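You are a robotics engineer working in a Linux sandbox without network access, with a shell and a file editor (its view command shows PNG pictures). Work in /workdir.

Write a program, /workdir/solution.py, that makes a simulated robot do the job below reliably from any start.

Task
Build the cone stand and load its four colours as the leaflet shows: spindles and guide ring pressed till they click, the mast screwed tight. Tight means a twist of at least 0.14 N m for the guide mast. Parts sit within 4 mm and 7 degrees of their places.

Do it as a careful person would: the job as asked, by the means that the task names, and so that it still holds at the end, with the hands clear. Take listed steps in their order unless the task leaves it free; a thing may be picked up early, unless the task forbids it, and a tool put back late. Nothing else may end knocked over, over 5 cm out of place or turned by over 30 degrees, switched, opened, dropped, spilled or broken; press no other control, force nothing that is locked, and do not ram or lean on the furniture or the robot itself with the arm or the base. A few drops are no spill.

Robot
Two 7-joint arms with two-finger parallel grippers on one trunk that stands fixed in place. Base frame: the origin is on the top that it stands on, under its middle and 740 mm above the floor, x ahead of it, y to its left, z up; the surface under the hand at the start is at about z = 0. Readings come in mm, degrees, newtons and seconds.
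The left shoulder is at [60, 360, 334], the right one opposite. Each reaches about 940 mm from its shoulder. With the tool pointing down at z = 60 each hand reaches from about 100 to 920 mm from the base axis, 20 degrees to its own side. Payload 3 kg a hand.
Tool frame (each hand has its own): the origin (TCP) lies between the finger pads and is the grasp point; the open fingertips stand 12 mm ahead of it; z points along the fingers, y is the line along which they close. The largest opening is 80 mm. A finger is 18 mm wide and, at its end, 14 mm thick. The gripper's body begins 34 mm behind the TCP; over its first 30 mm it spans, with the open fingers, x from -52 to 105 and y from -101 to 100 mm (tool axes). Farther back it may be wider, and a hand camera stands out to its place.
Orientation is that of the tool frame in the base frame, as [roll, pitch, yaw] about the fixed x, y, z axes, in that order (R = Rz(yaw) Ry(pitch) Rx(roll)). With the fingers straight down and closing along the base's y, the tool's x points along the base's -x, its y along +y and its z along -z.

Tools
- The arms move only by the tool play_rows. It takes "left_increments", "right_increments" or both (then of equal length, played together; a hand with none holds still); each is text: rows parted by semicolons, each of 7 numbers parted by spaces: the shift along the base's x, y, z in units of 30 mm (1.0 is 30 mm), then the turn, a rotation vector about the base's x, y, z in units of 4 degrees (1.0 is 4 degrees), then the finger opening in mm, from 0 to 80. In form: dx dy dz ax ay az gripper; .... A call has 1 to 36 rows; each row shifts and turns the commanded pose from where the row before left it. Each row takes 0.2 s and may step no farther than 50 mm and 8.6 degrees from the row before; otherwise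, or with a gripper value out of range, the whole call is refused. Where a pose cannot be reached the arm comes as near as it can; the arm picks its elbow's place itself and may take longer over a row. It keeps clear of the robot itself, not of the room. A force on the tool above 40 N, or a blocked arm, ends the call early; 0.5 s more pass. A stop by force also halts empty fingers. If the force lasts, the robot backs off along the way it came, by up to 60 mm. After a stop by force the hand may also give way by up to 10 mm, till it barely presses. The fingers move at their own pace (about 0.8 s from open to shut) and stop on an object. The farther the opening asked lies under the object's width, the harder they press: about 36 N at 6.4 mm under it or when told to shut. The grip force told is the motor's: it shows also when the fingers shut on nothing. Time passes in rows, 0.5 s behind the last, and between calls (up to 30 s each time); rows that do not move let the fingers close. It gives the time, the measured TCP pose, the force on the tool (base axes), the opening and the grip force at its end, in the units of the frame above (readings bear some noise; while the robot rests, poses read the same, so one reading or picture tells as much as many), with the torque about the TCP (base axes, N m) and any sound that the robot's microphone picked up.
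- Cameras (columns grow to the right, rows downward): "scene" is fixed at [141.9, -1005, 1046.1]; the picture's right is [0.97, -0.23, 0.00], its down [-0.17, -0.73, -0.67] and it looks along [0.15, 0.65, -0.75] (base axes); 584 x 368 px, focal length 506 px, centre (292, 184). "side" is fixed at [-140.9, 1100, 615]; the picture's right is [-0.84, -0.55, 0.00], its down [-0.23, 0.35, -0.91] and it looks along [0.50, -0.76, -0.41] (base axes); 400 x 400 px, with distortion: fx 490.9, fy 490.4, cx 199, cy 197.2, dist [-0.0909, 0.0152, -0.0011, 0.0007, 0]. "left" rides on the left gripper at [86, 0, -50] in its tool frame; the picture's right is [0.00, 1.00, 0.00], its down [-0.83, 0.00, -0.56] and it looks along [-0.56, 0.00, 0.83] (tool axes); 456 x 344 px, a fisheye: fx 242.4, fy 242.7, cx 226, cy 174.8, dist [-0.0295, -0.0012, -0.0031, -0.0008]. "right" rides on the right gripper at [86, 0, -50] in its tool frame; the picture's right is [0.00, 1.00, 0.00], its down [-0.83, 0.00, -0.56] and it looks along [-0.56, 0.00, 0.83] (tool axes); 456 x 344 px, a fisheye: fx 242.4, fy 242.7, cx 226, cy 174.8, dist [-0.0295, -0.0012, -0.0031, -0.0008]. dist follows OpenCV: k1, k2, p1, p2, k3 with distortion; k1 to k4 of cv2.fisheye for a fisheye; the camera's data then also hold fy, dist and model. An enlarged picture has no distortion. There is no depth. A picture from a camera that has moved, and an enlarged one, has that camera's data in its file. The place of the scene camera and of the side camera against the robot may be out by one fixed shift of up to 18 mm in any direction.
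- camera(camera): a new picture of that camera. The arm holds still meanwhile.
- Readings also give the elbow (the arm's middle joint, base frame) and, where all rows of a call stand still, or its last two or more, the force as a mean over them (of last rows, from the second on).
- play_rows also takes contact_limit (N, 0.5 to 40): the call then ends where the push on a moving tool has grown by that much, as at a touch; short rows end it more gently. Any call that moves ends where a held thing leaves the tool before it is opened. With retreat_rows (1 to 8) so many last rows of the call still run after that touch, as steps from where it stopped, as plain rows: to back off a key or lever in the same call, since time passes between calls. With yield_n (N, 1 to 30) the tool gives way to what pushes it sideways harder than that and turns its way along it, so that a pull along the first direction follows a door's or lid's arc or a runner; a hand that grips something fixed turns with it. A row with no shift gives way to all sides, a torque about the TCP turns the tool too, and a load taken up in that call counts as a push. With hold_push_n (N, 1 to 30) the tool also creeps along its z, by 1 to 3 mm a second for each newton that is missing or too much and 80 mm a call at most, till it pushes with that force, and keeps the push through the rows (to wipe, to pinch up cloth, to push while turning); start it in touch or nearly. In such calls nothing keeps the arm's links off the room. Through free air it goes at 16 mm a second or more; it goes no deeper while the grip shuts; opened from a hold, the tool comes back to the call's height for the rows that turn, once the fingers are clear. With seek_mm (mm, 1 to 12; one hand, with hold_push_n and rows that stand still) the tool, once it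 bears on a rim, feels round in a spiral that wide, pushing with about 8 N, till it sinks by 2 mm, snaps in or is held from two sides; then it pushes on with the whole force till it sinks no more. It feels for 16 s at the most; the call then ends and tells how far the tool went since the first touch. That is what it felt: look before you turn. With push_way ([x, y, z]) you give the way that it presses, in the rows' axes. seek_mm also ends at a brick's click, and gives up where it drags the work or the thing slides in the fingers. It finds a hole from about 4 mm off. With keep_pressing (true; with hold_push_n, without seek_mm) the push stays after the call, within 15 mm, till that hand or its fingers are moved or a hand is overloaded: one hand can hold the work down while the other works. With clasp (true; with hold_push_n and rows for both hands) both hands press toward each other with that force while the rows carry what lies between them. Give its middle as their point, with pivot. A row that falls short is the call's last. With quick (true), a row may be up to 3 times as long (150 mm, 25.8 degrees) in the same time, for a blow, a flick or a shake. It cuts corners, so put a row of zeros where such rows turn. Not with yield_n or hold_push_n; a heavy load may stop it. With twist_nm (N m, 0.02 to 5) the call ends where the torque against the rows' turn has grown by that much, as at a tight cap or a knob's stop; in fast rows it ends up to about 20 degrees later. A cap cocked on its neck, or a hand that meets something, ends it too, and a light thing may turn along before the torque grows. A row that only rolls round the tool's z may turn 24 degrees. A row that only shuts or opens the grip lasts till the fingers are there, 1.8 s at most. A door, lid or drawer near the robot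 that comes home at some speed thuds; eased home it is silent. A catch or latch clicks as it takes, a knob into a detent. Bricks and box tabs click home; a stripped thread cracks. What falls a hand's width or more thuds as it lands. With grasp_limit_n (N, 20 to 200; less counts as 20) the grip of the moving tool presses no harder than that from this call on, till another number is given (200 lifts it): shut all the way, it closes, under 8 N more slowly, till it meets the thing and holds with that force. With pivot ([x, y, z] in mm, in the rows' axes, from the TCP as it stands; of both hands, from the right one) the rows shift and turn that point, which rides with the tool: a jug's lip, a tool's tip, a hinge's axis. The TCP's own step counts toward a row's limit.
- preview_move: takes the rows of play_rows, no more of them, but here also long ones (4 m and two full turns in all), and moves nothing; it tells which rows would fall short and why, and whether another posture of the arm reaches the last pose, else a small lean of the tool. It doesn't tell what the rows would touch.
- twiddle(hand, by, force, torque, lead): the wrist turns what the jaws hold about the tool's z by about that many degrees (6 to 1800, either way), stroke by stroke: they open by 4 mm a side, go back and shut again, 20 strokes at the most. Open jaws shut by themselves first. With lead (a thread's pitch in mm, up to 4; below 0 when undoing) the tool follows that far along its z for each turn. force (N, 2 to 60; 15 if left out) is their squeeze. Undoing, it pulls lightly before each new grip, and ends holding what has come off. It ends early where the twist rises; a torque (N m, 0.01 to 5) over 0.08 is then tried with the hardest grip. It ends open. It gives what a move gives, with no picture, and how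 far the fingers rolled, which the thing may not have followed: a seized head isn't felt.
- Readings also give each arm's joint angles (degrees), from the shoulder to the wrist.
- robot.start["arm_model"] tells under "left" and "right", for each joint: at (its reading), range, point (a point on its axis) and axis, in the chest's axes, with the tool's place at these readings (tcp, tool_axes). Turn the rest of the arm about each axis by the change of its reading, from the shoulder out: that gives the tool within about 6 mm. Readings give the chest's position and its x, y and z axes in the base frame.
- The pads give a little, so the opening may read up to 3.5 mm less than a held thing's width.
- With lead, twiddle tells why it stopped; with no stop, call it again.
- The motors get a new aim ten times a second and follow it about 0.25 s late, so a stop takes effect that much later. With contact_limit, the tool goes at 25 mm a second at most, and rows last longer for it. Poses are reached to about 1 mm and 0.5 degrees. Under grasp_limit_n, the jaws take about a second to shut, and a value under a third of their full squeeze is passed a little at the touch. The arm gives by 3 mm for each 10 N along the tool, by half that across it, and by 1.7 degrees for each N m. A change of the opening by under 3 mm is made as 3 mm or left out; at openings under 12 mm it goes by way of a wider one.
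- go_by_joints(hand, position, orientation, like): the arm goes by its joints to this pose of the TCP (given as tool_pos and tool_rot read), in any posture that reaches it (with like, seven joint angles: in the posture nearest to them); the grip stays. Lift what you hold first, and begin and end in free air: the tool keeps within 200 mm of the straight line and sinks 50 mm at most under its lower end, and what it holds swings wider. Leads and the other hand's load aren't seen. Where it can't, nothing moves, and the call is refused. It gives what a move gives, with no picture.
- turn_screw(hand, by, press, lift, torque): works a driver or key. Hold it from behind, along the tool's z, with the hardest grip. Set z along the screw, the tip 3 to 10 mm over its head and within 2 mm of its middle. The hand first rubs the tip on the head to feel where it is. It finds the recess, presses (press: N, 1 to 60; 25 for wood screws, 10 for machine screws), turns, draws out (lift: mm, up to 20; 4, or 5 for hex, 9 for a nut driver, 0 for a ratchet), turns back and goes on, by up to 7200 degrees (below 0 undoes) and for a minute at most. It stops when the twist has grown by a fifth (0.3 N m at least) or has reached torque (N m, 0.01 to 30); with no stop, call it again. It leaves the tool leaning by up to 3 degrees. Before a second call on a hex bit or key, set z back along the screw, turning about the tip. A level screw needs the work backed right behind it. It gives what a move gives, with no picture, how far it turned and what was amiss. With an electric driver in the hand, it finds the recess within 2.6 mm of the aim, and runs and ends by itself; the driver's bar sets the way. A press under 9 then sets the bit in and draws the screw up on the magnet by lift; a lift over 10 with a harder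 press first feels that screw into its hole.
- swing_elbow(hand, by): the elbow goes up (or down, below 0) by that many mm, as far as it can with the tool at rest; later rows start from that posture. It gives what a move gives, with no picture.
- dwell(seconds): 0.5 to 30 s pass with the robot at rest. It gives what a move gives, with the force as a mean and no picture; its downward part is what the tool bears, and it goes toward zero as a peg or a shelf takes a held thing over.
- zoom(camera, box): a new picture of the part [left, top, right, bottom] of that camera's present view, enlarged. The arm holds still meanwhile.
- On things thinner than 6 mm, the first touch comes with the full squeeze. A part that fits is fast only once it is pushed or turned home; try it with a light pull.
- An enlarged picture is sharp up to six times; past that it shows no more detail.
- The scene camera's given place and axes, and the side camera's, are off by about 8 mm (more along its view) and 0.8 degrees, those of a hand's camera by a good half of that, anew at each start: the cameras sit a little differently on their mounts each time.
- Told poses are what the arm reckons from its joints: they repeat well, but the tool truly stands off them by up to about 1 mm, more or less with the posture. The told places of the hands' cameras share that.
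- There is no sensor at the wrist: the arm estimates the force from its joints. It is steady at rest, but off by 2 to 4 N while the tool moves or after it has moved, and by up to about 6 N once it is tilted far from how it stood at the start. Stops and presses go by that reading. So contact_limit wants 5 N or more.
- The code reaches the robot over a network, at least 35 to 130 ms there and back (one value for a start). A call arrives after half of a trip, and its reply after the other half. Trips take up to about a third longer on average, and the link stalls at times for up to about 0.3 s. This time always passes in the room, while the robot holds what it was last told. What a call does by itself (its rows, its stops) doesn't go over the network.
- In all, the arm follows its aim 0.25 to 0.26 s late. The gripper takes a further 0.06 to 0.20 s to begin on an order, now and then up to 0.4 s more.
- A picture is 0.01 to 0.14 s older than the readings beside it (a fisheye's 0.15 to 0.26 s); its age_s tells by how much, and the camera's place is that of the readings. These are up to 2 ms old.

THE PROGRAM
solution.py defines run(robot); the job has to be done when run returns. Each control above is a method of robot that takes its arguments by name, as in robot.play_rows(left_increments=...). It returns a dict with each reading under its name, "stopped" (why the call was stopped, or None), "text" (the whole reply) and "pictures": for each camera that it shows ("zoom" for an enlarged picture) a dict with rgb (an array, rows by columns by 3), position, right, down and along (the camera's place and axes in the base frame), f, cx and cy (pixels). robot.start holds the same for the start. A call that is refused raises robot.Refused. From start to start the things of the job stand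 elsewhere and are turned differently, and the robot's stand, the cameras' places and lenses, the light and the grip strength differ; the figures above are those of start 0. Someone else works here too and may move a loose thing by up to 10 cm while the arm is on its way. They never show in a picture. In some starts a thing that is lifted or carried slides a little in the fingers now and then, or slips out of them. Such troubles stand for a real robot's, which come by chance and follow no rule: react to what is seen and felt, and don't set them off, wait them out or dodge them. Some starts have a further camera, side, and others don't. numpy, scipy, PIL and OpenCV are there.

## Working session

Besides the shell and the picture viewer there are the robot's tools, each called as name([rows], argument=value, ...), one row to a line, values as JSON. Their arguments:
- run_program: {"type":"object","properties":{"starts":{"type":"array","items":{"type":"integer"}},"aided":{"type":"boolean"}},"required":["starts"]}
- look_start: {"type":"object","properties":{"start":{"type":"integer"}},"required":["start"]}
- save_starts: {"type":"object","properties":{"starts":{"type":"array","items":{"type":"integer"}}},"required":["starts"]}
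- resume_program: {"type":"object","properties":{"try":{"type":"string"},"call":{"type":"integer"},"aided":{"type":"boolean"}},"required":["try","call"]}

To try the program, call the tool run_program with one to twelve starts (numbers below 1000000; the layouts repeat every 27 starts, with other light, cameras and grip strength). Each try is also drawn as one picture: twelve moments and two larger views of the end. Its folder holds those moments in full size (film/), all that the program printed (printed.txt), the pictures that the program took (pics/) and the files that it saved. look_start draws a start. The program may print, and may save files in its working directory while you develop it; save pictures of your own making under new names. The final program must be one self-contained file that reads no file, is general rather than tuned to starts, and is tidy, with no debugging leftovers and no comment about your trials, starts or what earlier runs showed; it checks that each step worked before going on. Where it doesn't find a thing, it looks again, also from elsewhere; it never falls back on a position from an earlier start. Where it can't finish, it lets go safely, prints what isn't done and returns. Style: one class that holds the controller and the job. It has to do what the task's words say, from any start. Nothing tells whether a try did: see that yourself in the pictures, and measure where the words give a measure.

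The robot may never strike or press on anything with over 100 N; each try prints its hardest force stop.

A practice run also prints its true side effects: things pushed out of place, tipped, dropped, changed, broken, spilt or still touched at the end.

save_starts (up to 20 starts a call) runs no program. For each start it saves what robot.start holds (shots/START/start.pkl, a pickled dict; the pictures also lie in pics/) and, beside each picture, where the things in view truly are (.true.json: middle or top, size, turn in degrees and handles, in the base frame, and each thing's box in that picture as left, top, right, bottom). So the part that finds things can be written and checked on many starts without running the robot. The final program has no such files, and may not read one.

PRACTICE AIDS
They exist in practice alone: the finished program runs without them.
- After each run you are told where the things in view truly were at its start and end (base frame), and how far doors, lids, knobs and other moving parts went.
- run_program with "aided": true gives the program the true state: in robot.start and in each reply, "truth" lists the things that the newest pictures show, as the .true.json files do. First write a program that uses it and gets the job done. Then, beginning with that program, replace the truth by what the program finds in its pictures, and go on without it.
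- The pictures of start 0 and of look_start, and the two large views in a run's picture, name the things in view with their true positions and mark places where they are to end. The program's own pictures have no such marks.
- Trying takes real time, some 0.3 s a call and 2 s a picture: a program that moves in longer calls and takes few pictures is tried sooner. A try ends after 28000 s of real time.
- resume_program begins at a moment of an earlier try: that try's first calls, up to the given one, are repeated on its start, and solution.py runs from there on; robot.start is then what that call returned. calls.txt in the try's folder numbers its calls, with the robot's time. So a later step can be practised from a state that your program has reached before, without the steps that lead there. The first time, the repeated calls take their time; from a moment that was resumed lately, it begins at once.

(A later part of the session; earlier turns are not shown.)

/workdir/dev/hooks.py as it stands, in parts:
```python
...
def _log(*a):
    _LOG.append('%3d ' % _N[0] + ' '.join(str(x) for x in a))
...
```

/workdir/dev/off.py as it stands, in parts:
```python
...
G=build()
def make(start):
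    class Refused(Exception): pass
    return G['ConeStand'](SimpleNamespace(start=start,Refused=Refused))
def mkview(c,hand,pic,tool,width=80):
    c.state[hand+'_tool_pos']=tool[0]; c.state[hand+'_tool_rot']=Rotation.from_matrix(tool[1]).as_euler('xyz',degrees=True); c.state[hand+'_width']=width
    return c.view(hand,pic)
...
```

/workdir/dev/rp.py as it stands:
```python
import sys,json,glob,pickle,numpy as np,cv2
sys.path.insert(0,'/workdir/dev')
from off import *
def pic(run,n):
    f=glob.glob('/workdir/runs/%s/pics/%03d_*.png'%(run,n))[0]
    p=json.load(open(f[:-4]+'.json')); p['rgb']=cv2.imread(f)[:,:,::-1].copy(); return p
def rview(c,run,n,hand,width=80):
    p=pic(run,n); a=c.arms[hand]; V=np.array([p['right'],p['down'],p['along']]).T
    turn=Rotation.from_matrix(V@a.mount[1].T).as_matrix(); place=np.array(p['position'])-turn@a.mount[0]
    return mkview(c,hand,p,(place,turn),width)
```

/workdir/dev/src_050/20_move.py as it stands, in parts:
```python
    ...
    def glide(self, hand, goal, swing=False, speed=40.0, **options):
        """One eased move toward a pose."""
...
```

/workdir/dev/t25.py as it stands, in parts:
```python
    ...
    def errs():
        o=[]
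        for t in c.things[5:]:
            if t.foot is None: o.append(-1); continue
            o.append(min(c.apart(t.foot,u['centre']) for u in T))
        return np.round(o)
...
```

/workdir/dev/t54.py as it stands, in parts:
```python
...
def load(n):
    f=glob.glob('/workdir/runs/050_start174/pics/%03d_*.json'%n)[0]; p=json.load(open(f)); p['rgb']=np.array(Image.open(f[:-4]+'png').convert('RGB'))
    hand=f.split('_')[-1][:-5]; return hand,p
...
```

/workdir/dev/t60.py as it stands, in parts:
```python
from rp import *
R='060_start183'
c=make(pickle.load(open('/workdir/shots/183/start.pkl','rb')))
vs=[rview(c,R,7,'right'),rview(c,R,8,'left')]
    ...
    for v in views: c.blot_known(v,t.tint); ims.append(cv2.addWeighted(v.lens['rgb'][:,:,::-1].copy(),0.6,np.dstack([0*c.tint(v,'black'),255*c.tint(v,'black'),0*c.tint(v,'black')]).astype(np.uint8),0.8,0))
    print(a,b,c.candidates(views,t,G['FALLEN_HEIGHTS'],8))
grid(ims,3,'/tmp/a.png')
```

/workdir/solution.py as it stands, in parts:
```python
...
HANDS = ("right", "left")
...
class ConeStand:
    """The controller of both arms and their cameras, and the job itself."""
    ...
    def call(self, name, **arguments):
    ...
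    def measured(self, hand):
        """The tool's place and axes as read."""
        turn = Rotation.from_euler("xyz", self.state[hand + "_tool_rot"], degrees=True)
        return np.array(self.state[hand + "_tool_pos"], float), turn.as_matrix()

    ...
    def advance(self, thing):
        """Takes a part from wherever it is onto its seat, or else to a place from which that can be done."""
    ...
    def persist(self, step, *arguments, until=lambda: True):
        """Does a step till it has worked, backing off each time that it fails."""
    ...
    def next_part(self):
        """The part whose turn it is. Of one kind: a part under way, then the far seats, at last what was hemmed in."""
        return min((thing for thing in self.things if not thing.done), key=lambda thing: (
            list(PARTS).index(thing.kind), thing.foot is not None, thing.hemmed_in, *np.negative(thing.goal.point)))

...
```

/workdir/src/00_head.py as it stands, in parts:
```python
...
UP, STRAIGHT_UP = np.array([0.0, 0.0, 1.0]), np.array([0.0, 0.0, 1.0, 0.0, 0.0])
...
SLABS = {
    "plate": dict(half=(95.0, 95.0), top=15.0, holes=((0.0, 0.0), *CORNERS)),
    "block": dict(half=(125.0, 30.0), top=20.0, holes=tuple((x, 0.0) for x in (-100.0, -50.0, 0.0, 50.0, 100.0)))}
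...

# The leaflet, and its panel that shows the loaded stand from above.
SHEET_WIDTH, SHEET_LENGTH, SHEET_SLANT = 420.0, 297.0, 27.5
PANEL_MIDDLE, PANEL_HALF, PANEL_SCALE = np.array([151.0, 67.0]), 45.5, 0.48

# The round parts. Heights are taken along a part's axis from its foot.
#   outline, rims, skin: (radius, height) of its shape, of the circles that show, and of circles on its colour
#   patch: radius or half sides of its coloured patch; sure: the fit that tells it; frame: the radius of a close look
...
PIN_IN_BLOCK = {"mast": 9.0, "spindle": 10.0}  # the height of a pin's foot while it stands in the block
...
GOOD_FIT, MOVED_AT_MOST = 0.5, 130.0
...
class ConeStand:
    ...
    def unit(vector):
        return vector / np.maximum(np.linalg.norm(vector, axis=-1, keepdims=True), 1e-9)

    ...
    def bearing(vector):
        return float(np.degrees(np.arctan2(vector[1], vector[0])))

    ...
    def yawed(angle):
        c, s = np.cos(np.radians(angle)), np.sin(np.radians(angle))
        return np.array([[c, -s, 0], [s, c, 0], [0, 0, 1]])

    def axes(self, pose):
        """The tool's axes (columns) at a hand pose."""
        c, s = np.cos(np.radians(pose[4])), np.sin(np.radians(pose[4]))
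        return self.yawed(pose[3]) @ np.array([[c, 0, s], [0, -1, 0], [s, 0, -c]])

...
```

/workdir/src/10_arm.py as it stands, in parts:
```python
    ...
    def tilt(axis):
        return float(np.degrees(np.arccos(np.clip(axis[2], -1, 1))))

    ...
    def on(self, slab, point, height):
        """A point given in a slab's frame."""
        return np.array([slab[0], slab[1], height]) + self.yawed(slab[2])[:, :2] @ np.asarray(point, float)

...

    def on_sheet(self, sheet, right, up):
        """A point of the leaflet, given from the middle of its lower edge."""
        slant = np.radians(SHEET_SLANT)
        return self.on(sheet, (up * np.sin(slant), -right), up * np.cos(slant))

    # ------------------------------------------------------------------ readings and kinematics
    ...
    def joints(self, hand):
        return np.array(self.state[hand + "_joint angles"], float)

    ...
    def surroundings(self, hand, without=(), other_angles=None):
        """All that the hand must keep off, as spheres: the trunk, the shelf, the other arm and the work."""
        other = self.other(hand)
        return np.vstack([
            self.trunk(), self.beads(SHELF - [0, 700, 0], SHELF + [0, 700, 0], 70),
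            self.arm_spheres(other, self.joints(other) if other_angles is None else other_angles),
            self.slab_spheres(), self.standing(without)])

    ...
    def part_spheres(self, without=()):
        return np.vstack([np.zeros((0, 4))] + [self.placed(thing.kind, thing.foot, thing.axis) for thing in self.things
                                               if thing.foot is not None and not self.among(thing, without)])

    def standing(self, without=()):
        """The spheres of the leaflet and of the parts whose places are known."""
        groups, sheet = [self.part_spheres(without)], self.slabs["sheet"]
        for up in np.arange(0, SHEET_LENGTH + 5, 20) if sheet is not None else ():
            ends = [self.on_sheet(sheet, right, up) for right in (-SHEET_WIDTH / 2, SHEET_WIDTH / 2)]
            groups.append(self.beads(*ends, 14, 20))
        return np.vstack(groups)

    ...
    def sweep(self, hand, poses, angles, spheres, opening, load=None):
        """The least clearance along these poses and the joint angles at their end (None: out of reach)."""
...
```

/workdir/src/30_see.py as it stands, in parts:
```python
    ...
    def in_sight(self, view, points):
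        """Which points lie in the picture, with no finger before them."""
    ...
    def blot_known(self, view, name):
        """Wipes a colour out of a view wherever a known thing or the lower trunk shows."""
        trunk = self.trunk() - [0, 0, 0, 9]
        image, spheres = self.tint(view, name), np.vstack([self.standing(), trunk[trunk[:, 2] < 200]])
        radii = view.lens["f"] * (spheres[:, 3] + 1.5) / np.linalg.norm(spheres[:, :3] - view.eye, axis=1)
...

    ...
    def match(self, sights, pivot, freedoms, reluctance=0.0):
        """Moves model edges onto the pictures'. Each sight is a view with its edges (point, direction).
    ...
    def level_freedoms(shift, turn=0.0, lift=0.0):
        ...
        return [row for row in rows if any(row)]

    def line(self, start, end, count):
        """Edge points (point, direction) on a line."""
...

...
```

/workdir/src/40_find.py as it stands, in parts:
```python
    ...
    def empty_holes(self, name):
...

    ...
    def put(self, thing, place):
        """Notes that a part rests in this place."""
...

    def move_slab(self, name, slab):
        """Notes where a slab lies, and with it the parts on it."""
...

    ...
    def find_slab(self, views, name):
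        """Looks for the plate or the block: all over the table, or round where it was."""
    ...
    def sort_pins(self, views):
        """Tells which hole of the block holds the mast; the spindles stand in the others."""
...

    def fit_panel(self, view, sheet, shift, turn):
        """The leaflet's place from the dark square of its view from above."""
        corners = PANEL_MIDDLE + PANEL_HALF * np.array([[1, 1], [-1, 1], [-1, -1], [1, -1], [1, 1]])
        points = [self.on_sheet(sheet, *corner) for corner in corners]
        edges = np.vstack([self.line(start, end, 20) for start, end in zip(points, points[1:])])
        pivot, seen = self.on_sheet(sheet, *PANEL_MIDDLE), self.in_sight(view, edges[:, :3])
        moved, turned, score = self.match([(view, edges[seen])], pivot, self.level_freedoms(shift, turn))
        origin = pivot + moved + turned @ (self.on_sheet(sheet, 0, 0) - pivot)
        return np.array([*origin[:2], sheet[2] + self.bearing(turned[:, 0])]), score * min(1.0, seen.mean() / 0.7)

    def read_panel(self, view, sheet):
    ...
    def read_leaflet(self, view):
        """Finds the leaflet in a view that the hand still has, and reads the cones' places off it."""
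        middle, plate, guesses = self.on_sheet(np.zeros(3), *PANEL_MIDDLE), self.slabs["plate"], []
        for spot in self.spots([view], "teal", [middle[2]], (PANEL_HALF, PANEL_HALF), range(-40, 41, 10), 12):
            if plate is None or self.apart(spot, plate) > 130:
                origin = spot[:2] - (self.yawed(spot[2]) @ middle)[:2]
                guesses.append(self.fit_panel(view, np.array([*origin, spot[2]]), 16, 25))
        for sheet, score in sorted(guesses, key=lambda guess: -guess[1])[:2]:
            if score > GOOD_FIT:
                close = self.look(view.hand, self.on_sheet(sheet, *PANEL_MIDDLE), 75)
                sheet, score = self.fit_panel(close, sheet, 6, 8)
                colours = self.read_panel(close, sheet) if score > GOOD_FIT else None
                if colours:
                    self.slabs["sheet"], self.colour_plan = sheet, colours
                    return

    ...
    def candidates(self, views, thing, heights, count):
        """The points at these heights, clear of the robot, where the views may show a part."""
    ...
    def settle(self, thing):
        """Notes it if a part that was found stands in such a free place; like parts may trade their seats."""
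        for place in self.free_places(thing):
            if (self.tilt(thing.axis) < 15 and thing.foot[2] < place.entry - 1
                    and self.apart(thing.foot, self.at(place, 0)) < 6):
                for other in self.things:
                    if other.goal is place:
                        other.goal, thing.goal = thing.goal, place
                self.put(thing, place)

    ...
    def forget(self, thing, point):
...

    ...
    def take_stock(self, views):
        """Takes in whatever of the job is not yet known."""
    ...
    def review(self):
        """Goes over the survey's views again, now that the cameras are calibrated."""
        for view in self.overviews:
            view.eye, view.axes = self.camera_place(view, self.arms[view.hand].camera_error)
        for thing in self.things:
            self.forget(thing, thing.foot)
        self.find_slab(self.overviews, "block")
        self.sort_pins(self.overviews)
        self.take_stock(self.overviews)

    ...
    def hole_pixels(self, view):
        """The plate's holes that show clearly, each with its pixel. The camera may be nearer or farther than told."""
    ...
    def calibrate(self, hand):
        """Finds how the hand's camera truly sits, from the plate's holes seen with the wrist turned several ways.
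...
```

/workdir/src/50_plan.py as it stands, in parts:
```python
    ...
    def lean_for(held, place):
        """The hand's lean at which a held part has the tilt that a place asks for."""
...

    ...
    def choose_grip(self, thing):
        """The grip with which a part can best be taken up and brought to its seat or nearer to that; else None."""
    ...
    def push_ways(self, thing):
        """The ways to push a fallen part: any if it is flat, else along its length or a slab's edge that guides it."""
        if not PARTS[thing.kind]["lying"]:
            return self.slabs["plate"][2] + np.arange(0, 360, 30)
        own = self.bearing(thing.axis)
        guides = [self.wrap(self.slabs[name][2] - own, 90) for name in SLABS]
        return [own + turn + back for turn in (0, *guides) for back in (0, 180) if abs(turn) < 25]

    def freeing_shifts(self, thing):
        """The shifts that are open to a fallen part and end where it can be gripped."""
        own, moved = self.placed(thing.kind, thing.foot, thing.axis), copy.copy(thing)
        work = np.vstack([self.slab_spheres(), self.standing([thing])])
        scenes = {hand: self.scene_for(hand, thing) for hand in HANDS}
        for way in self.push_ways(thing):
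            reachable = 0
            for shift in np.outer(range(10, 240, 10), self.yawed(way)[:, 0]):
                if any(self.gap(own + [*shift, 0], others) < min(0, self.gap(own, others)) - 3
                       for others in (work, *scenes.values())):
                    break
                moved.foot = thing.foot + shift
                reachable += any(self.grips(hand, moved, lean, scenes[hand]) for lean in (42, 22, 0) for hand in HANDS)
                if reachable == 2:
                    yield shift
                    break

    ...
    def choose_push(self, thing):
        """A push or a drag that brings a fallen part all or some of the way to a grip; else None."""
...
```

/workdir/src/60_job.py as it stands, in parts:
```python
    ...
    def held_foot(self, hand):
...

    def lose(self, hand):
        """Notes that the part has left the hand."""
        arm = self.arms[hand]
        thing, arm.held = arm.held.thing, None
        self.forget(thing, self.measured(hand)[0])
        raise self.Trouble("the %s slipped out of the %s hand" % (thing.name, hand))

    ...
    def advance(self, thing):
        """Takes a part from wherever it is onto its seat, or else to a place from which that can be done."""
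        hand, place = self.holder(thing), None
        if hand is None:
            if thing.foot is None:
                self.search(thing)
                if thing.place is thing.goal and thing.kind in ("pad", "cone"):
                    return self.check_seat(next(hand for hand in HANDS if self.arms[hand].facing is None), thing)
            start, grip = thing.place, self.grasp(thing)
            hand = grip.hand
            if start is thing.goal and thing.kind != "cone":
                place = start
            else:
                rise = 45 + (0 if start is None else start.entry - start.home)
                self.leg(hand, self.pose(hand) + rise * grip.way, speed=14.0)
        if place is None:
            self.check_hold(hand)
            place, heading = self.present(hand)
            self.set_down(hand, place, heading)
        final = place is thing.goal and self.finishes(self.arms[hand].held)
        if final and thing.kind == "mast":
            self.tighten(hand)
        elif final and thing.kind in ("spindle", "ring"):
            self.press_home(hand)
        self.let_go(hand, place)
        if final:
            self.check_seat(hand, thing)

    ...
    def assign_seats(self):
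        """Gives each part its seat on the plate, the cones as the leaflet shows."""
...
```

View /tmp/a.png

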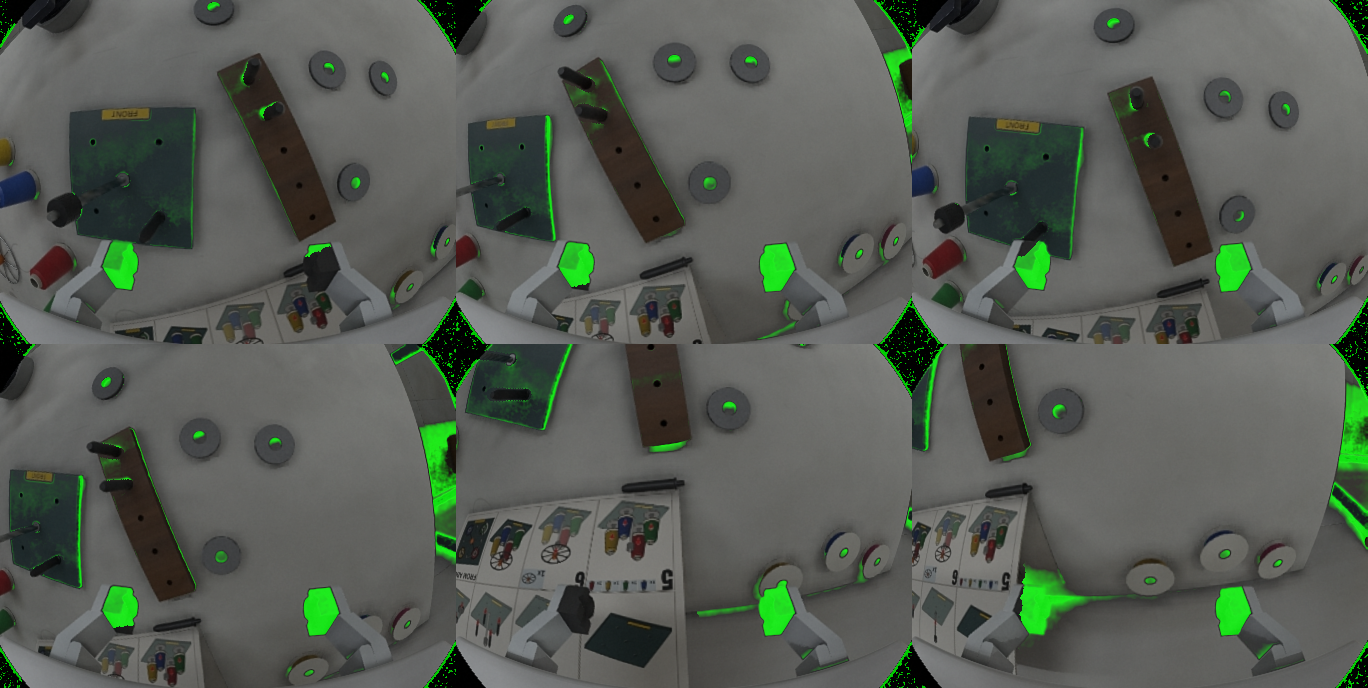

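```bash
cd /workdir; ls runs/*/data.pkl | wc -l; ls runs/*/data.pkl | tail -40 | tr '\n' ' '; ls shots | tr '\n' ' '; python3 - <<'E'
import json
for t in json.load(open('/workdir/shots/183/pics/000_scene.true.json')):
    if 'leaf' in str(t): print(t)
E
```

```text
119
runs/031_start118/data.pkl runs/031_start119/data.pkl runs/031_start58/data.pkl runs/032_start1/data.pkl runs/032_start2/data.pkl runs/032_start5/data.pkl runs/032_start6/data.pkl runs/032_start7/data.pkl runs/032_start8/data.pkl runs/034_start3/data.pkl runs/034_start5/data.pkl runs/034_start6/data.pkl runs/035_start12/data.pkl runs/035_start5/data.pkl runs/035_start6/data.pkl runs/035_start7/data.pkl runs/037_start132/data.pkl runs/037_start135/data.pkl runs/039_start135/data.pkl runs/041_start132/data.pkl runs/041_start135/data.pkl runs/042_start136/data.pkl runs/042_start139/data.pkl runs/043_start133/data.pkl runs/043_start136/data.pkl runs/043_start139/data.pkl runs/046_start163/data.pkl runs/046_start164/data.pkl runs/049_start146/data.pkl runs/049_start150/data.pkl runs/049_start157/data.pkl runs/049_start163/data.pkl runs/049_start164/data.pkl runs/054_start177/data.pkl runs/055_start150/data.pkl runs/055_start157/data.pkl runs/055_start163/data.pkl runs/055_start177/data.pkl runs/058_start177/data.pkl runs/059_start177/data.pkl 0 1 10 11 12 13 14 15 16 17 174 177 18 183 19 2 20 21 22 23 24 25 26 27 28 29 3 30 31 32 33 34 35 36 37 38 39 4 5 6 7 8 9 
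```

```bash
cd /workdir/dev; cat > t61.py <<'E'
from off import *
import copy
seen=set(); rows=[]
for r in sorted(glob.glob('/workdir/runs/0[2345]*/data.pkl'))[::-1]:
    n=r.split('start')[1].split('/')[0]
    if n in seen: continue
    try: d=pickle.load(open(r,'rb'))
    except Exception as e: continue
    T=[t for e in d['views'] for t in (e.get('truth') or []) if 'leaflet' in t['name']]
    V=d['views']
    if not T or V[0]['tag']!='survey' or 'slabs' not in V[-1]['snap']: continue
    seen.add(n); t=T[0]
    if len(seen)==1: print(t)
    c=make(d['start']); errs={}
    for e in V: errs[e['hand']]=e['snap']['err']
    e0=[e for e in V if e['tag'] not in('survey','read_leaflet','<listcomp>')][0]
    c.slabs=copy.deepcopy(e0['snap']['slabs']); c.things=copy.deepcopy(e0['snap']['things']); s0=c.slabs['sheet']
    for h in errs: c.arms[h].camera_error=errs[h]
    ov=[mkview(c,e['hand'],e['pic'],e['tool']) for e in V if e['tag']=='survey']
    cl=[mkview(c,e['hand'],e['pic'],e['tool']) for e in V if e['tag']=='read_leaflet'][-1]
    s1,sc1=c.fit_panel(cl,s0,8,4)
    W=210
    edges=np.vstack([c.line(c.on_sheet(s1,-W,0),c.on_sheet(s1,W,0),60)]+[c.line(c.on_sheet(s1,w,0),c.on_sheet(s1,w,150),12) for w in(-W,W)])
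    sh,tu,sc2=c.match([(v,edges[c.in_sight(v,edges[:,:3])]) for v in ov],c.on_sheet(s1,0,0),c.level_freedoms(6,2))
    s2=s1+[*sh[:2],c.bearing(tu[:,0])]
    yaw=t['yaw']+90 if 'yaw' in t else t['turn']+90
    out=[]
    for s in (s0,s1,s2): out+=[*((np.array(t['centre'])[:2]-s[:2])@c.yawed(yaw)[:2,:2]),s[2]-yaw]
    rows.append(out); print(n,np.array(out),'%.2f %.2f'%(sc1,sc2))
    if len(seen)>=24: break
rows=np.array(rows); print(rows.mean(0)); print(rows.std(0))
E
time python3 t61.py
```

```text
{'name': 'cone stand leaflet', 'centre': [642.0, 54.0, 133.0], 'size': [420.0, 193.0, 265.0], 'yaw': -86.0, 'tilt': 0, 'foot_top_z': [0.0, 265.0]}
177 [91.17 -3.94  0.37 94.34  0.26  0.1  93.54  0.92  0.04] 0.86 0.71
163 [92.99 -2.23  0.19 91.78 -1.91 -0.2  93.92 -0.75  0.05] 0.73 0.73
157 [97.17 -1.22 -0.07 93.71  1.01  0.57 94.56  0.8   0.38] 0.76 0.72
164 [92.77  5.86  0.71 93.    4.82 -0.33 93.61  0.32 -0.08] 0.89 0.74
150 [102.98   3.7    1.39  99.63   2.64   1.56  94.74   0.56   0.04] 0.92 0.69
146 [81.34  3.17 -4.   93.82  1.1   0.   96.04  2.29  0.09] 0.89 0.64
139 [85.89  9.81  0.   95.95  3.49  0.98 93.87  1.82  0.27] 0.91 0.73
136 [99.9   4.28 -0.42 95.03 -1.17 -0.19 96.82 -0.5   0.07] 0.76 0.73
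133 [93.45  5.79  0.71 95.1   0.83  0.24 94.1   1.22  0.59] 0.89 0.73Traceback (most recent call last):
  File "/workdir/dev/t61.py", line 9, in <module>
    T=[t for e in d['views'] for t in (e.get('truth') or []) if 'leaflet' in t['name']]
                  ~^^^^^^^^^
KeyError: 'views'

real	0m7.527s
user	0m5.591s
sys	0m1.320s
```

```bash
cd /workdir; python3 - <<'E'
import sys
sys.path.insert(0,'dev'); from ed import sub
sub('40_find.py', '''    def fit_panel(self, view, sheet, shift, turn):
        """The leaflet's place from the dark square of its view from above."""
        corners = PANEL_MIDDLE + PANEL_HALF * np.array([[1, 1], [-1, 1], [-1, -1], [1, -1], [1, 1]])
        points = [self.on_sheet(sheet, *corner) for corner in corners]
        edges = np.vstack([self.line(start, end, 20) for start, end in zip(points, points[1:])])
        pivot, seen = self.on_sheet(sheet, *PANEL_MIDDLE), self.in_sight(view, edges[:, :3])
        moved, turned, score = self.match([(view, edges[seen])], pivot, self.level_freedoms(shift, turn))
        origin = pivot + moved + turned @ (self.on_sheet(sheet, 0, 0) - pivot)
        return np.array([*origin[:2], sheet[2] + self.bearing(turned[:, 0])]), score * min(1.0, seen.mean() / 0.7)
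''', '''    def fit_sheet(self, views, sheet, shift, turn, outlines=(PANEL_OUTLINE,)):
        """The leaflet's place from outlines on it, and how well they fit."""
        edges = np.vstack([self.line(self.on_sheet(sheet, *start), self.on_sheet(sheet, *end), 20)
                           for outline in outlines for start, end in zip(outline, outline[1:])])
        pivot, seen = self.on_sheet(sheet, *PANEL_MIDDLE), [self.in_sight(view, edges[:, :3]) for view in views]
        moved, turned, score = self.match([(view, edges[mask]) for view, mask in zip(views, seen)], pivot,
                                          self.level_freedoms(shift, turn))
        origin, share = pivot + moved + turned @ (self.on_sheet(sheet, 0, 0) - pivot), np.any(seen, axis=0).mean()
        return np.array([*origin[:2], sheet[2] + self.bearing(turned[:, 0])]), score * min(1.0, share / 0.7)
''')
sub('40_find.py','self.fit_panel(view, np.array([*origin, spot[2]]), 16, 25)','self.fit_sheet([view], np.array([*origin, spot[2]]), 16, 25)')
sub('40_find.py','self.fit_panel(close, sheet, 6, 8)','self.fit_sheet([close], sheet, 6, 8)')
sub('00_head.py','''# The leaflet, and its panel that shows the loaded stand from above.
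''','''# The leaflet with its lower outline, and the dark square of its panel that shows the loaded stand from above.
''')
sub('00_head.py','''45.5, 0.48
''','''45.5, 0.48
PANEL_OUTLINE = PANEL_MIDDLE + PANEL_HALF * np.array([[1, 1], [-1, 1], [-1, -1], [1, -1], [1, 1]])
SHEET_OUTLINE = np.array([[-1, 1], [-1, 0], [0, 0], [1, 0], [1, 1]]) * [SHEET_WIDTH / 2, SHEET_LENGTH / 2]
''')
E
cd dev; cat > t61.py <<'E'
from off import *
import copy
seen=set(); rows=[]
for r in sorted(glob.glob('/workdir/runs/0[2345]*/data.pkl'))[::-1]:
    n=r.split('start')[1].split('/')[0]
    if n in seen: continue
    try: d=pickle.load(open(r,'rb')); V=d['views']
    except Exception as e: continue
    T=[t for e in d['views'] for t in (e.get('truth') or []) if 'leaflet' in t['name']]
    if not T:
        try: T=[t for t in __import__('json').load(open('/workdir/shots/%s/pics/000_scene.true.json'%n))['things'] if 'leaflet' in t['name']]
        except Exception as e: pass
    if not T or V[0]['tag']!='survey': continue
    seen.add(n); t=T[0]
    c=make(d['start']); errs={}
    for e in V: errs[e['hand']]=e['snap']['err']
    e0=[e for e in V if e['tag'] not in('survey','read_leaflet','<listcomp>')][0]
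    s0=e0['snap']['slabs']['sheet'] if 'slabs' in e0['snap'] else e0['snap']['sheet']
    for h in errs: c.arms[h].camera_error=errs[h]
    ov=[mkview(c,e['hand'],e['pic'],e['tool']) for e in V if e['tag']=='survey']
    s2,sc2=c.fit_sheet(ov,s0,16,6,(G['PANEL_OUTLINE'],G['SHEET_OUTLINE']))
    yaw=t['yaw']+90
    out=[]
    for s in (s0,s2): out+=[*((np.array(t['centre'])[:2]-s[:2])@c.yawed(yaw)[:2,:2]),s[2]-yaw]
    rows.append(out); print(n,np.array(out),'%.2f'%(sc2),len(ov))
rows=np.array(rows); print(rows.mean(0)); print(rows.std(0))
E
time python3 t61.py; python3 -c "
import json;d=json.load(open('/workdir/shots/183/pics/000_scene.true.json'));print(type(d), list(d)[:3] if isinstance(d,dict) else d[0])"
```

```text
177 [91.17 -3.94  0.37 93.99  0.61 -0.03] 0.79 2
163 [92.99 -2.23  0.19 94.37 -0.74 -0.14] 0.80 2
157 [97.17 -1.22 -0.07 95.14  1.43  0.47] 0.81 2
164 [92.77  5.86  0.71 94.25  0.88 -0.18] 0.81 2
150 [102.98   3.7    1.39  95.03  -0.06  -0.1 ] 0.77 2
146 [81.34  3.17 -4.   96.08  1.88  0.03] 0.75 2
139 [85.89  9.81  0.   94.6   2.45  0.18] 0.79 2
136 [99.9   4.28 -0.42 97.16  0.69  0.11] 0.80 2
133 [93.45  5.79  0.71 95.01  1.17  0.59] 0.81 2
135 [92.29  3.97 -0.03 93.46  2.31  0.13] 0.82 2
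132 [110.25  28.63   7.39  93.48  13.88   1.39] 0.56 2
7 [93.94  4.11  1.73 93.73 -0.4  -0.05] 0.79 4
6 [98.29 -2.77 -0.05 94.47  1.02  0.65] 0.79 2
5 [90.52 -2.96  0.24 94.47  0.14  0.2 ] 0.82 2
12 [90.36 -4.53 -0.49 95.84  1.86  0.54] 0.82 2
3 [98.4  -3.34  0.01 95.14  0.06 -0.36] 0.80 2
8 [100.74   9.79   2.84  95.17   1.5   -0.38] 0.76 2
2 [99.42 -2.23 -0.03 94.87 -1.16  0.09] 0.80 2
1 [92.4   0.78 -0.26 94.7   1.34  0.01] 0.81 2
36 [97.9   3.8   0.17 96.5   2.56  0.64] 0.65 8
9 [97.77 -3.03 -0.73 94.17  2.    0.1 ] 0.80 2
<class 'dict'> ['time_s', 'things']Traceback (most recent call last):
  File "/workdir/dev/t61.py", line 13, in <module>
    if not T or V[0]['tag']!='survey': continue
                ~^^^
IndexError: list index out of range

real	0m21.121s
user	0m15.581s
sys	0m3.548s
```

```bash
cd /workdir; cp -r src dev/src_060_plus; python3 - <<'E'
import sys
sys.path.insert(0,'dev'); from ed import sub
sub('40_find.py','''        self.find_slab(self.overviews, "block")
        self.sort_pins(self.overviews)
''','''        sheet, score = self.fit_sheet(self.overviews, self.slabs["sheet"], 16, 10, (PANEL_OUTLINE, SHEET_OUTLINE))
        if score > GOOD_FIT:
            self.slabs["sheet"] = sheet
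        self.find_slab(self.overviews, "block")
        self.sort_pins(self.overviews)
''')
sub('00_head.py','''    def on_sheet(self, sheet, right, up):
        """A point of the leaflet, given from the middle of its lower edge."""
        slant = np.radians(SHEET_SLANT)
        return self.on(sheet, (up * np.sin(slant), -right), up * np.cos(slant))
''','''    def on_sheet(self, sheet, right, up, behind=0.0):
        """A point of the leaflet, given from the middle of its lower edge."""
        slant = np.radians(SHEET_SLANT)
        return self.on(sheet, (up * np.sin(slant) + behind, -right), up * np.cos(slant))
''') if 'def on_sheet' in open('src/00_head.py').read() else None
sub('10_arm.py','''        """The spheres of the leaflet and of the parts whose places are known."""
        groups, sheet = [self.part_spheres(without)], self.slabs["sheet"]
        for up in np.arange(0, SHEET_LENGTH + 5, 20) if sheet is not None else ():
            ends = [self.on_sheet(sheet, right, up) for right in (-SHEET_WIDTH / 2, SHEET_WIDTH / 2)]
''','''        """The spheres of the known parts and of the leaflet, with less margin at its foot, where parts may lie."""
        groups, sheet = [self.part_spheres(without)], self.slabs["sheet"]
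        for up in np.linspace(10, SHEET_LENGTH, 15) if sheet is not None else ():
            ends = [self.on_sheet(sheet, side * SHEET_WIDTH / 2, up, max(0, 13 - up / 8)) for side in (-1, 1)]
''')
sub('50_plan.py','''for name in SLABS]
        return [own + turn''','''for name in (*SLABS, "sheet")]
        return [own + turn''')
sub('50_plan.py','range(10, 240, 10)','range(10, 300, 10)')
sub('40_find.py','''            if (self.tilt(thing.axis) < 15 and thing.foot[2] < place.entry - 1
''','''            if (self.tilt(thing.axis) < (6 if thing.kind in PIN_IN_BLOCK else 15) and thing.foot[2] < place.entry - 1
''')
sub('60_job.py','''    def lose(self, hand):
''','''    def unwedge(self, hand):
        """Turns a held pin that leans in a hole toward upright about its tip, so that it does not lift the slab."""
        held, pose, spheres = self.arms[hand].held, self.pose(hand), self.surroundings(hand)
        foot, slant = self.held_foot(hand), self.lean_for(held, held.thing.goal) - pose[4]
        holes = [self.on(self.slabs[name], hole, SLABS[name]["top"]) for name in SLABS for hole in self.empty_holes(name)]
        wedged = 4 < abs(slant) < 50 and any(np.linalg.norm(foot - hole) < 9 for hole in holes)
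        for turn in (18, 12, 6) if wedged else ():
            righted = pose + [0, 0, 0, 0, np.clip(slant, -turn, turn)]
            righted[:3] = foot - self.axes(righted) @ held.foot
            if self.sweep(hand, [righted], self.joints(hand), spheres, self.state[hand + "_width"])[0] > 1:
                self.glide(hand, righted, contact_limit=12)
                return

    def lose(self, hand):
''')
sub('60_job.py','''                rise = 45 + (0 if start is None else start.entry - start.home)
''','''                if start is None and thing.kind in PIN_IN_BLOCK:
                    self.unwedge(hand)
                rise = 45 + (0 if start is None else start.entry - start.home)
''')
E
grep -n "def on_sheet" -A3 src/*.py; awk 'length>120' src/*.py
```

```text
src/10_arm.py:25:    def on_sheet(self, sheet, right, up):
src/10_arm.py-26-        """A point of the leaflet, given from the middle of its lower edge."""
src/10_arm.py-27-        slant = np.radians(SHEET_SLANT)
src/10_arm.py-28-        return self.on(sheet, (up * np.sin(slant), -right), up * np.cos(slant))
        holes = [self.on(self.slabs[name], hole, SLABS[name]["top"]) for name in SLABS for hole in self.empty_holes(name)]
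```

```bash
cd /workdir; python3 - <<'E'
import sys
sys.path.insert(0,'dev'); from ed import sub
sub('10_arm.py','''    def on_sheet(self, sheet, right, up):
        """A point of the leaflet, given from the middle of its lower edge."""
        slant = np.radians(SHEET_SLANT)
        return self.on(sheet, (up * np.sin(slant), -right), up * np.cos(slant))
''','''    def on_sheet(self, sheet, right, up, behind=0.0):
        """A point of the leaflet, given from the middle of its lower edge."""
        slant = np.radians(SHEET_SLANT)
        return self.on(sheet, (up * np.sin(slant) + behind, -right), up * np.cos(slant))
''')
sub('60_job.py','''        holes = [self.on(self.slabs[name], hole, SLABS[name]["top"]) for name in SLABS for hole in self.empty_holes(name)]
        wedged = 4 < abs(slant) < 50 and any(np.linalg.norm(foot - hole) < 9 for hole in holes)
''','''        wedged = 4 < abs(slant) < 50 and any(np.linalg.norm(foot - self.on(self.slabs[name], hole, shape["top"])) < 9
                                             for name, shape in SLABS.items() for hole in shape["holes"])
''')
E
awk 'length>120' src/*.py
cat > dev/t62.py <<'E'
from rp import *
import copy
R='060_start183'
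start=pickle.load(open('/workdir/shots/183/start.pkl','rb'))
c=make(start)
c.overviews=[rview(c,R,7,'right'),rview(c,R,8,'left')]
c.look=lambda h,p=None,r=None: rview(c,R,9,h)
c.take_stock(c.overviews); c.assign_seats()
c.park=lambda *a: None
for h,ns in (('left',[22,30,36,43,52]),('right',[69,76,82,89,96])):
    def sh(hand,roll,lean):
        v=rview(c,R,ns.pop(0),hand); return v,c.hole_pixels(v)
    c.sight_holes=sh; c.calibrate(h); print(c.arms[h].camera_error)
c.review(); print(c.slabs)
pickle.dump(dict(things=c.things,slabs=c.slabs,plan=c.colour_plan,arms={h:(a.camera_error,a.white,a.exposure) for h,a in c.arms.items()},start=start),open('/workdir/dev/state183.pkl','wb'))
c.move_slab('block',np.array([381,214,4.]))
c.put(c.things[0],c.things[0].goal); c.put(c.things[1],c.things[1].goal)
t=max(c.things[2:5],key=lambda t:t.foot[0]); c.forget(t,t.foot)
for a,b in ((560,563),(637,641),(713,716)):
    views=[rview(c,R,a,'left'),rview(c,R,b,'left')]
    for v in views: c.blot_known(v,t.tint)
    print(a,b,c.candidates(views,t,G['FALLEN_HEIGHTS'],8)[:3])
sheet=c.slabs['sheet']
for right in (-175,-100,0,100,175):
  for off in (6,14,30):
    for sgn in (1,-1):
        way=c.yawed(sheet[2])[:,1]*sgn
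        t.axis=c.unit(way-0.023*UP); t.foot=c.on_sheet(sheet,right,0,-off)+8.7*UP-42*way
        t0=time.time(); g=c.choose_grip(t); p=None if g else c.choose_push(t)
        print(right,off,sgn,g and (g.hand,g.heading,g.lean), p and (p.hand,p.pose,p.stroke[:2]),'%.0fs'%(time.time()-t0),flush=True)
E
cd dev; time timeout 560 python3 t62.py
```

```text
[ 2.55  2.24 -4.33 -0.16 -0.25 -0.23]
[-1.55  3.31 -4.58  0.03 -0.57  0.1 ]
{'table': array([0., 0., 0.]), 'plate': array([328.8 ,   6.71, -26.75]), 'block': array([362.59, 199.98,   4.9 ]), 'sheet': array([563.67,  15.2 ,  -1.96])}
560 563 [array([558., 142.,   8.]), array([558., 164.,   8.]), array([558., 186.,   8.])]
637 641 [array([558., 190.,   8.]), array([560., 210.,   8.]), array([560., 170.,   8.])]
713 716 [array([560., 190.,   8.]), array([560., 212.,   8.]), array([558., 170.,   8.])]
-175 6 1 None ('right', array([552.42, 121.16,  18.11, 379.  ,  50.  ]), array([-3.49, 49.88])) 34s
-175 6 -1 None ('right', array([552.03, 122.3 ,  18.11, 373.04,  50.  ]), array([ 2.05, 59.96])) 36s
-175 14 1 None ('right', array([553.98, 122.99,  18.12, 184.  , -24.  ]), array([-3.49, 49.88])) 38s
-175 14 -1 None ('right', array([553.98, 123.01,  18.12, 184.  , -24.  ]), array([-3.49, 49.88])) 35s
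-175 30 1 None ('right', array([534.36, 123.77,  15.5 , 178.04,   0.  ]), array([ 1.03, 29.98])) 37s
-175 30 -1 None ('right', array([534.65, 123.33,  15.5 , 184.  ,   0.  ]), array([-2.09, 29.93])) 38s
-100 6 1 None ('left', array([549.74,  47.97,  18.11, 349.  ,  50.  ]), array([-3.14, 44.89])) 53s
-100 6 -1 None ('right', array([552.38,  48.13,  18.11, 358.04,  50.  ]), array([ 1.54, 44.97])) 50s
-100 14 1 None ('right', array([545.3 ,  47.66,  18.5 , 379.  ,  36.  ]), array([ -7.67, 109.73])) 47s
-100 14 -1 None ('right', array([545.3 ,  47.69,  18.5 , 379.  ,  36.  ]), array([ -8.37, 119.71])) 47s
-100 30 1 None ('right', array([550.04, 181.51,  18.5 , -26.75,  36.  ]), array([-22.5 , -44.65])) 47s
-100 30 -1 None ('right', array([550.04, 181.53,  18.5 , -26.75,  36.  ]), array([-18.  , -35.72])) 47s
real	9m20.030s
user	9m18.355s
sys	0m1.676s
```

```bash
cd /workdir; cat > dev/res2.py <<'E'


# ---- dev only: go on from a rebuilt state of try 060_start183
_run = run
def run(robot):
    d = _pk.load(open('/workdir/dev/state183.pkl', 'rb')); now = robot.start; robot.start = d['start']
    def build(c):
        c.things, c.slabs, c.colour_plan = d['things'], d['slabs'], d['plan']
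        c.call('dwell', seconds=0.5)
        for h in HANDS:
            a, j = c.arms[h], c.joints(h); a.camera_error, a.white, a.exposure = d['arms'][h]; a.aim = c.measured(h)
            a.facing = float(round(j[0])) if abs(j[2] + 75 + j[0]) < 6 and abs(j[3] - 112) < 6 else None
            _log(h, a.facing, c.pose(h), j)
        mast = c.things[0]
        if now['t'] < 400:
            c.forget(mast, mast.foot); last = 1
        else:
            c.put(mast, mast.goal); mast.done = True; last = 5
        for count in range(sum(t.done for t in c.things), last):
            c.persist(lambda: c.advance(c.next_part()), until=lambda: sum(thing.done for thing in c.things) > count)
    ConeStand.build = build
    _run(robot)
E
(cat src/*.py dev/hooks.py; echo "_wrap('unwedge', lambda s, r, h: _log('  unwedged', s.pose(h), s.held_foot(h), s.state[h + '_contact_force']))"; cat dev/res2.py) > solution.py; sed -n 74,92p runs/060_start183/calls.txt | tr '\n' ';'
```

```text
74 147.3 s play_rows;75 148.6 s dwell;76 148.7 s zoom;77 160.5 s play_rows;78 166.6 s play_rows;79 168.0 s go_by_joints;80 169.3 s dwell;81 169.3 s camera;82 170.0 s zoom;83 171.2 s play_rows;84 174.6 s play_rows;85 175.9 s play_rows;86 177.2 s dwell;87 178.9 s play_rows;88 180.5 s dwell;89 183.3 s play_rows;90 184.6 s play_rows;91 189.4 s play_rows;92 190.8 s go_by_joints;
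```

resume_program(try="060_start183", call=89, aided=true)

```text
start 183: the program ran to its end; ended at 639 s after 176 calls; force stops 0; side effects: none; picture: runs/062_start183/film.png
truly, at the start (base frame, mm): cone stand base middle [330.0, 6.0, 8.0], turned -117.0 degrees; felt pad middle [162.0, 214.0, 5.0], turned -110.0 degrees; red embroidery cone middle [399.0, -193.0, 50.0], turned -96.0 degrees; felt pad middle [305.0, 323.0, 5.0], turned -57.0 degrees; yellow embroidery cone middle [170.0, -228.0, 50.0], turned -95.0 degrees; felt pad middle [469.0, 298.0, 5.0], turned -103.0 degrees; green embroidery cone middle [489.0, -283.0, 50.0], turned -118.0 degrees; felt pad middle [344.0, 417.0, 5.0], turned -103.0 degrees; blue embroidery cone middle [256.0, -190.0, 50.0], turned -93.0 degrees; cone spindle middle [264.0, 189.0, 52.0], turned -85.0 degrees; cone spindle middle [314.0, 193.0, 52.0], turned -85.0 degrees; cone spindle middle [363.0, 198.0, 52.0], turned -85.0 degrees; cone spindle middle [413.0, 202.0, 52.0], turned -85.0 degrees; guide mast middle [463.0, 207.0, 95.0], turned -85.0 degrees; guide ring middle [347.0, -441.0, 13.0], turned -127.0 degrees; cone stand leaflet middle [660.0, 13.0, 133.0], turned -92.0 degrees
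truly, at the end (base frame, mm): cone stand base middle [330.0, 6.0, 8.0], turned -117.0 degrees; felt pad middle [162.0, 214.0, 5.0], turned -110.0 degrees; red embroidery cone middle [399.0, -193.0, 50.0], turned -96.0 degrees; felt pad middle [305.0, 323.0, 5.0], turned -57.0 degrees; yellow embroidery cone middle [170.0, -228.0, 50.0], turned -95.0 degrees; felt pad middle [469.0, 298.0, 5.0], turned -103.0 degrees; green embroidery cone middle [489.0, -283.0, 50.0], turned -118.0 degrees; felt pad middle [344.0, 417.0, 5.0], turned -103.0 degrees; blue embroidery cone middle [256.0, -190.0, 50.0], turned -93.0 degrees; cone spindle middle [263.0, 189.0, 52.0], turned -85.0 degrees; cone spindle middle [313.0, 193.0, 52.0], turned -85.0 degrees; cone spindle middle [363.0, 197.0, 52.0], turned -85.0 degrees; cone spindle middle [412.0, 201.0, 52.0], turned -85.0 degrees; guide mast middle [330.0, 6.0, 90.0], turned -174.0 degrees; guide ring middle [347.0, -441.0, 13.0], turned -127.0 degrees; yarn cake middle [740.0, 379.0, 550.0], turned -93.0 degrees
Not done: spindle, spindle, spindle, spindle, felt pad, felt pad, felt pad, felt pad, red cone, yellow cone, green cone, blue cone, guide ring
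```

```bash
cd /workdir; cut -c1-190 runs/062_start183/log.txt
```

```text
  1 right None [462.1 208.5 243.5 229.9   0.1] [54.3 30.7  0.5 88.1 -0.3 61.3  4.9]
  1 left 48.0 [201.6 891.8 301.5 255.6   9.6] [  47.6  -13.9 -122.   111.8   -2.    70.2    1.5]
142   FOUND guide mast mid [481.4 229.5  94.1] [0.24, 0.28, 0.93] None 0.44 true-est [ 0.6 -0.5 -1.1] tilt 21/22
142 GRIP guide mast [460.5 205.5  14.2] [0.24, 0.28, 0.93] left 229 22 148 c1 t=464
147   close [461.3 205.7  14. ] 0.84 true-est [ 0.4 -0.6 -1.1] tilt 21/21
151   picked 23.7 34.3
152   unwedged [466.5 212.2 164.5 228.7   4.2] [461.  204.7  13.5] [2.5, 3.3, 2.2]
155   hold mast [ -0.2   0.5 151.6] 0.0 0.70 true-est [ 0.7 -0.2  0.4] tilt 4/4 w 23.7 33.6
155   to plate [0. 0.] 0.0 [123.3   0. ]
158   slab plate [328.1   6.7 -27. ]
158   refound False [('r', array([ 397.5, -193.5,    0. ]))]
159   hold mast [ -0.1  -0.4 150.8] 0.3 0.69 true-est [ 1.3 -1.3 -0.5] tilt 1/0 w 23.7 33.8
160   pin hole [ 1.2 -0.1  0. ] tip 0.79 [ -1.   -0.9 150.8]
163   ! play_rows left t=504 [329.2   7.  161. ] F [-0.6, 0.3, -1.3] T [-0.14, -0.08, -0.03] w 23.7 33.6 stopped in row 7 (left hand): the force on the tool changed by as much as was asked; 
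164   ! play_rows left t=505 [329.2   6.9 161. ] F [0.5, 2.1, 0.6] T [-0.11, -0.08, -0.01] w 23.7 33.6 stopped in row 5 (left hand): the force on the tool changed by as much as was asked; th
164   set down [329.    6.6  10.2]
165   ! twiddle left t=524 [329.6   6.2 159.4] F [1.7, -0.1, 0.9] T [0.03, 0.02, -0.05] w 37.7 0.0 fingers rolled: 360.0
166   ! twiddle left t=585 [329.3   6.5 155.8] F [0.7, -0.3, 2.2] T [0.16, -0.03, -0.09] w 37.4 0.1 fingers rolled: 900.0
167   ! twiddle left t=625 [329.4   7.  155.4] F [1.0, 1.0, 0.7] T [0.06, -0.01, 0.02] w 37.7 0.1 fingers rolled: 184.0 | stopped: the twist at the wrist rose to the torque asked for
171   seat fit [ 0.5 -0.2  0.8] 0.71 true-est [ 1.9 -0.7  0. ] tilt 0/0
176 cpu 108.657771487 real 467.8989498615265 t 638.6
```

resume_program(try="060_start183", call=283, aided=true)

```text
start 183: the program ran to its end; ended at 1798 s after 492 calls; force stops 0; side effects: none; picture: runs/063_start183/film.png
truly, at the start (base frame, mm): cone stand base middle [330.0, 6.0, 8.0], turned -117.0 degrees; felt pad middle [162.0, 214.0, 5.0], turned -110.0 degrees; red embroidery cone middle [399.0, -193.0, 50.0], turned -96.0 degrees; felt pad middle [305.0, 323.0, 5.0], turned -57.0 degrees; yellow embroidery cone middle [170.0, -228.0, 50.0], turned -95.0 degrees; felt pad middle [469.0, 298.0, 5.0], turned -103.0 degrees; green embroidery cone middle [489.0, -283.0, 50.0], turned -118.0 degrees; felt pad middle [344.0, 417.0, 5.0], turned -103.0 degrees; blue embroidery cone middle [256.0, -190.0, 50.0], turned -93.0 degrees; cone spindle middle [264.0, 189.0, 52.0], turned -85.0 degrees; cone spindle middle [314.0, 193.0, 52.0], turned -85.0 degrees; cone spindle middle [363.0, 198.0, 52.0], turned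 -85.0 degrees; cone spindle middle [413.0, 202.0, 52.0], turned -85.0 degrees; guide mast middle [463.0, 207.0, 95.0], turned -85.0 degrees; guide ring middle [347.0, -441.0, 13.0], turned -127.0 degrees; cone stand leaflet middle [660.0, 13.0, 133.0], turned -92.0 degrees
truly, at the end (base frame, mm): cone stand base middle [330.0, 6.0, 8.0], turned -117.0 degrees; felt pad middle [162.0, 214.0, 5.0], turned -110.0 degrees; red embroidery cone middle [399.0, -193.0, 50.0], turned -96.0 degrees; felt pad middle [305.0, 323.0, 5.0], turned -57.0 degrees; yellow embroidery cone middle [170.0, -228.0, 50.0], turned -95.0 degrees; felt pad middle [469.0, 299.0, 5.0], turned -103.0 degrees; green embroidery cone middle [489.0, -283.0, 50.0], turned -118.0 degrees; felt pad middle [344.0, 417.0, 5.0], turned -103.0 degrees; blue embroidery cone middle [256.0, -190.0, 50.0], turned -93.0 degrees; cone spindle middle [262.0, -16.0, 47.0], turned -159.0 degrees; cone spindle middle [307.0, 74.0, 47.0], turned 38.0 degrees; cone spindle middle [397.0, 29.0, 47.0], turned 82.0 degrees; cone spindle middle [352.0, -61.0, 47.0], turned -9.0 degrees; guide mast middle [330.0, 6.0, 90.0], turned -172.0 degrees; guide ring middle [347.0, -441.0, 13.0], turned -127.0 degrees; hooped cloth middle [685.0, -492.0, 5.0], turned -89.0 degrees
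Trying again: the spindle is not where it was
Trying again: the spindle is not where it was
Trying again: no hand could get at the spindle
Trying again: there is no clear way for the right hand
Trying again: there is no clear way for the left hand
Trying again: no hand could get at the spindle
Trying again: no hand could get at the spindle
Trying again: no hand could get at the spindle
Not done: felt pad, felt pad, felt pad, felt pad, red cone, yellow cone, green cone, blue cone, guide ring
```

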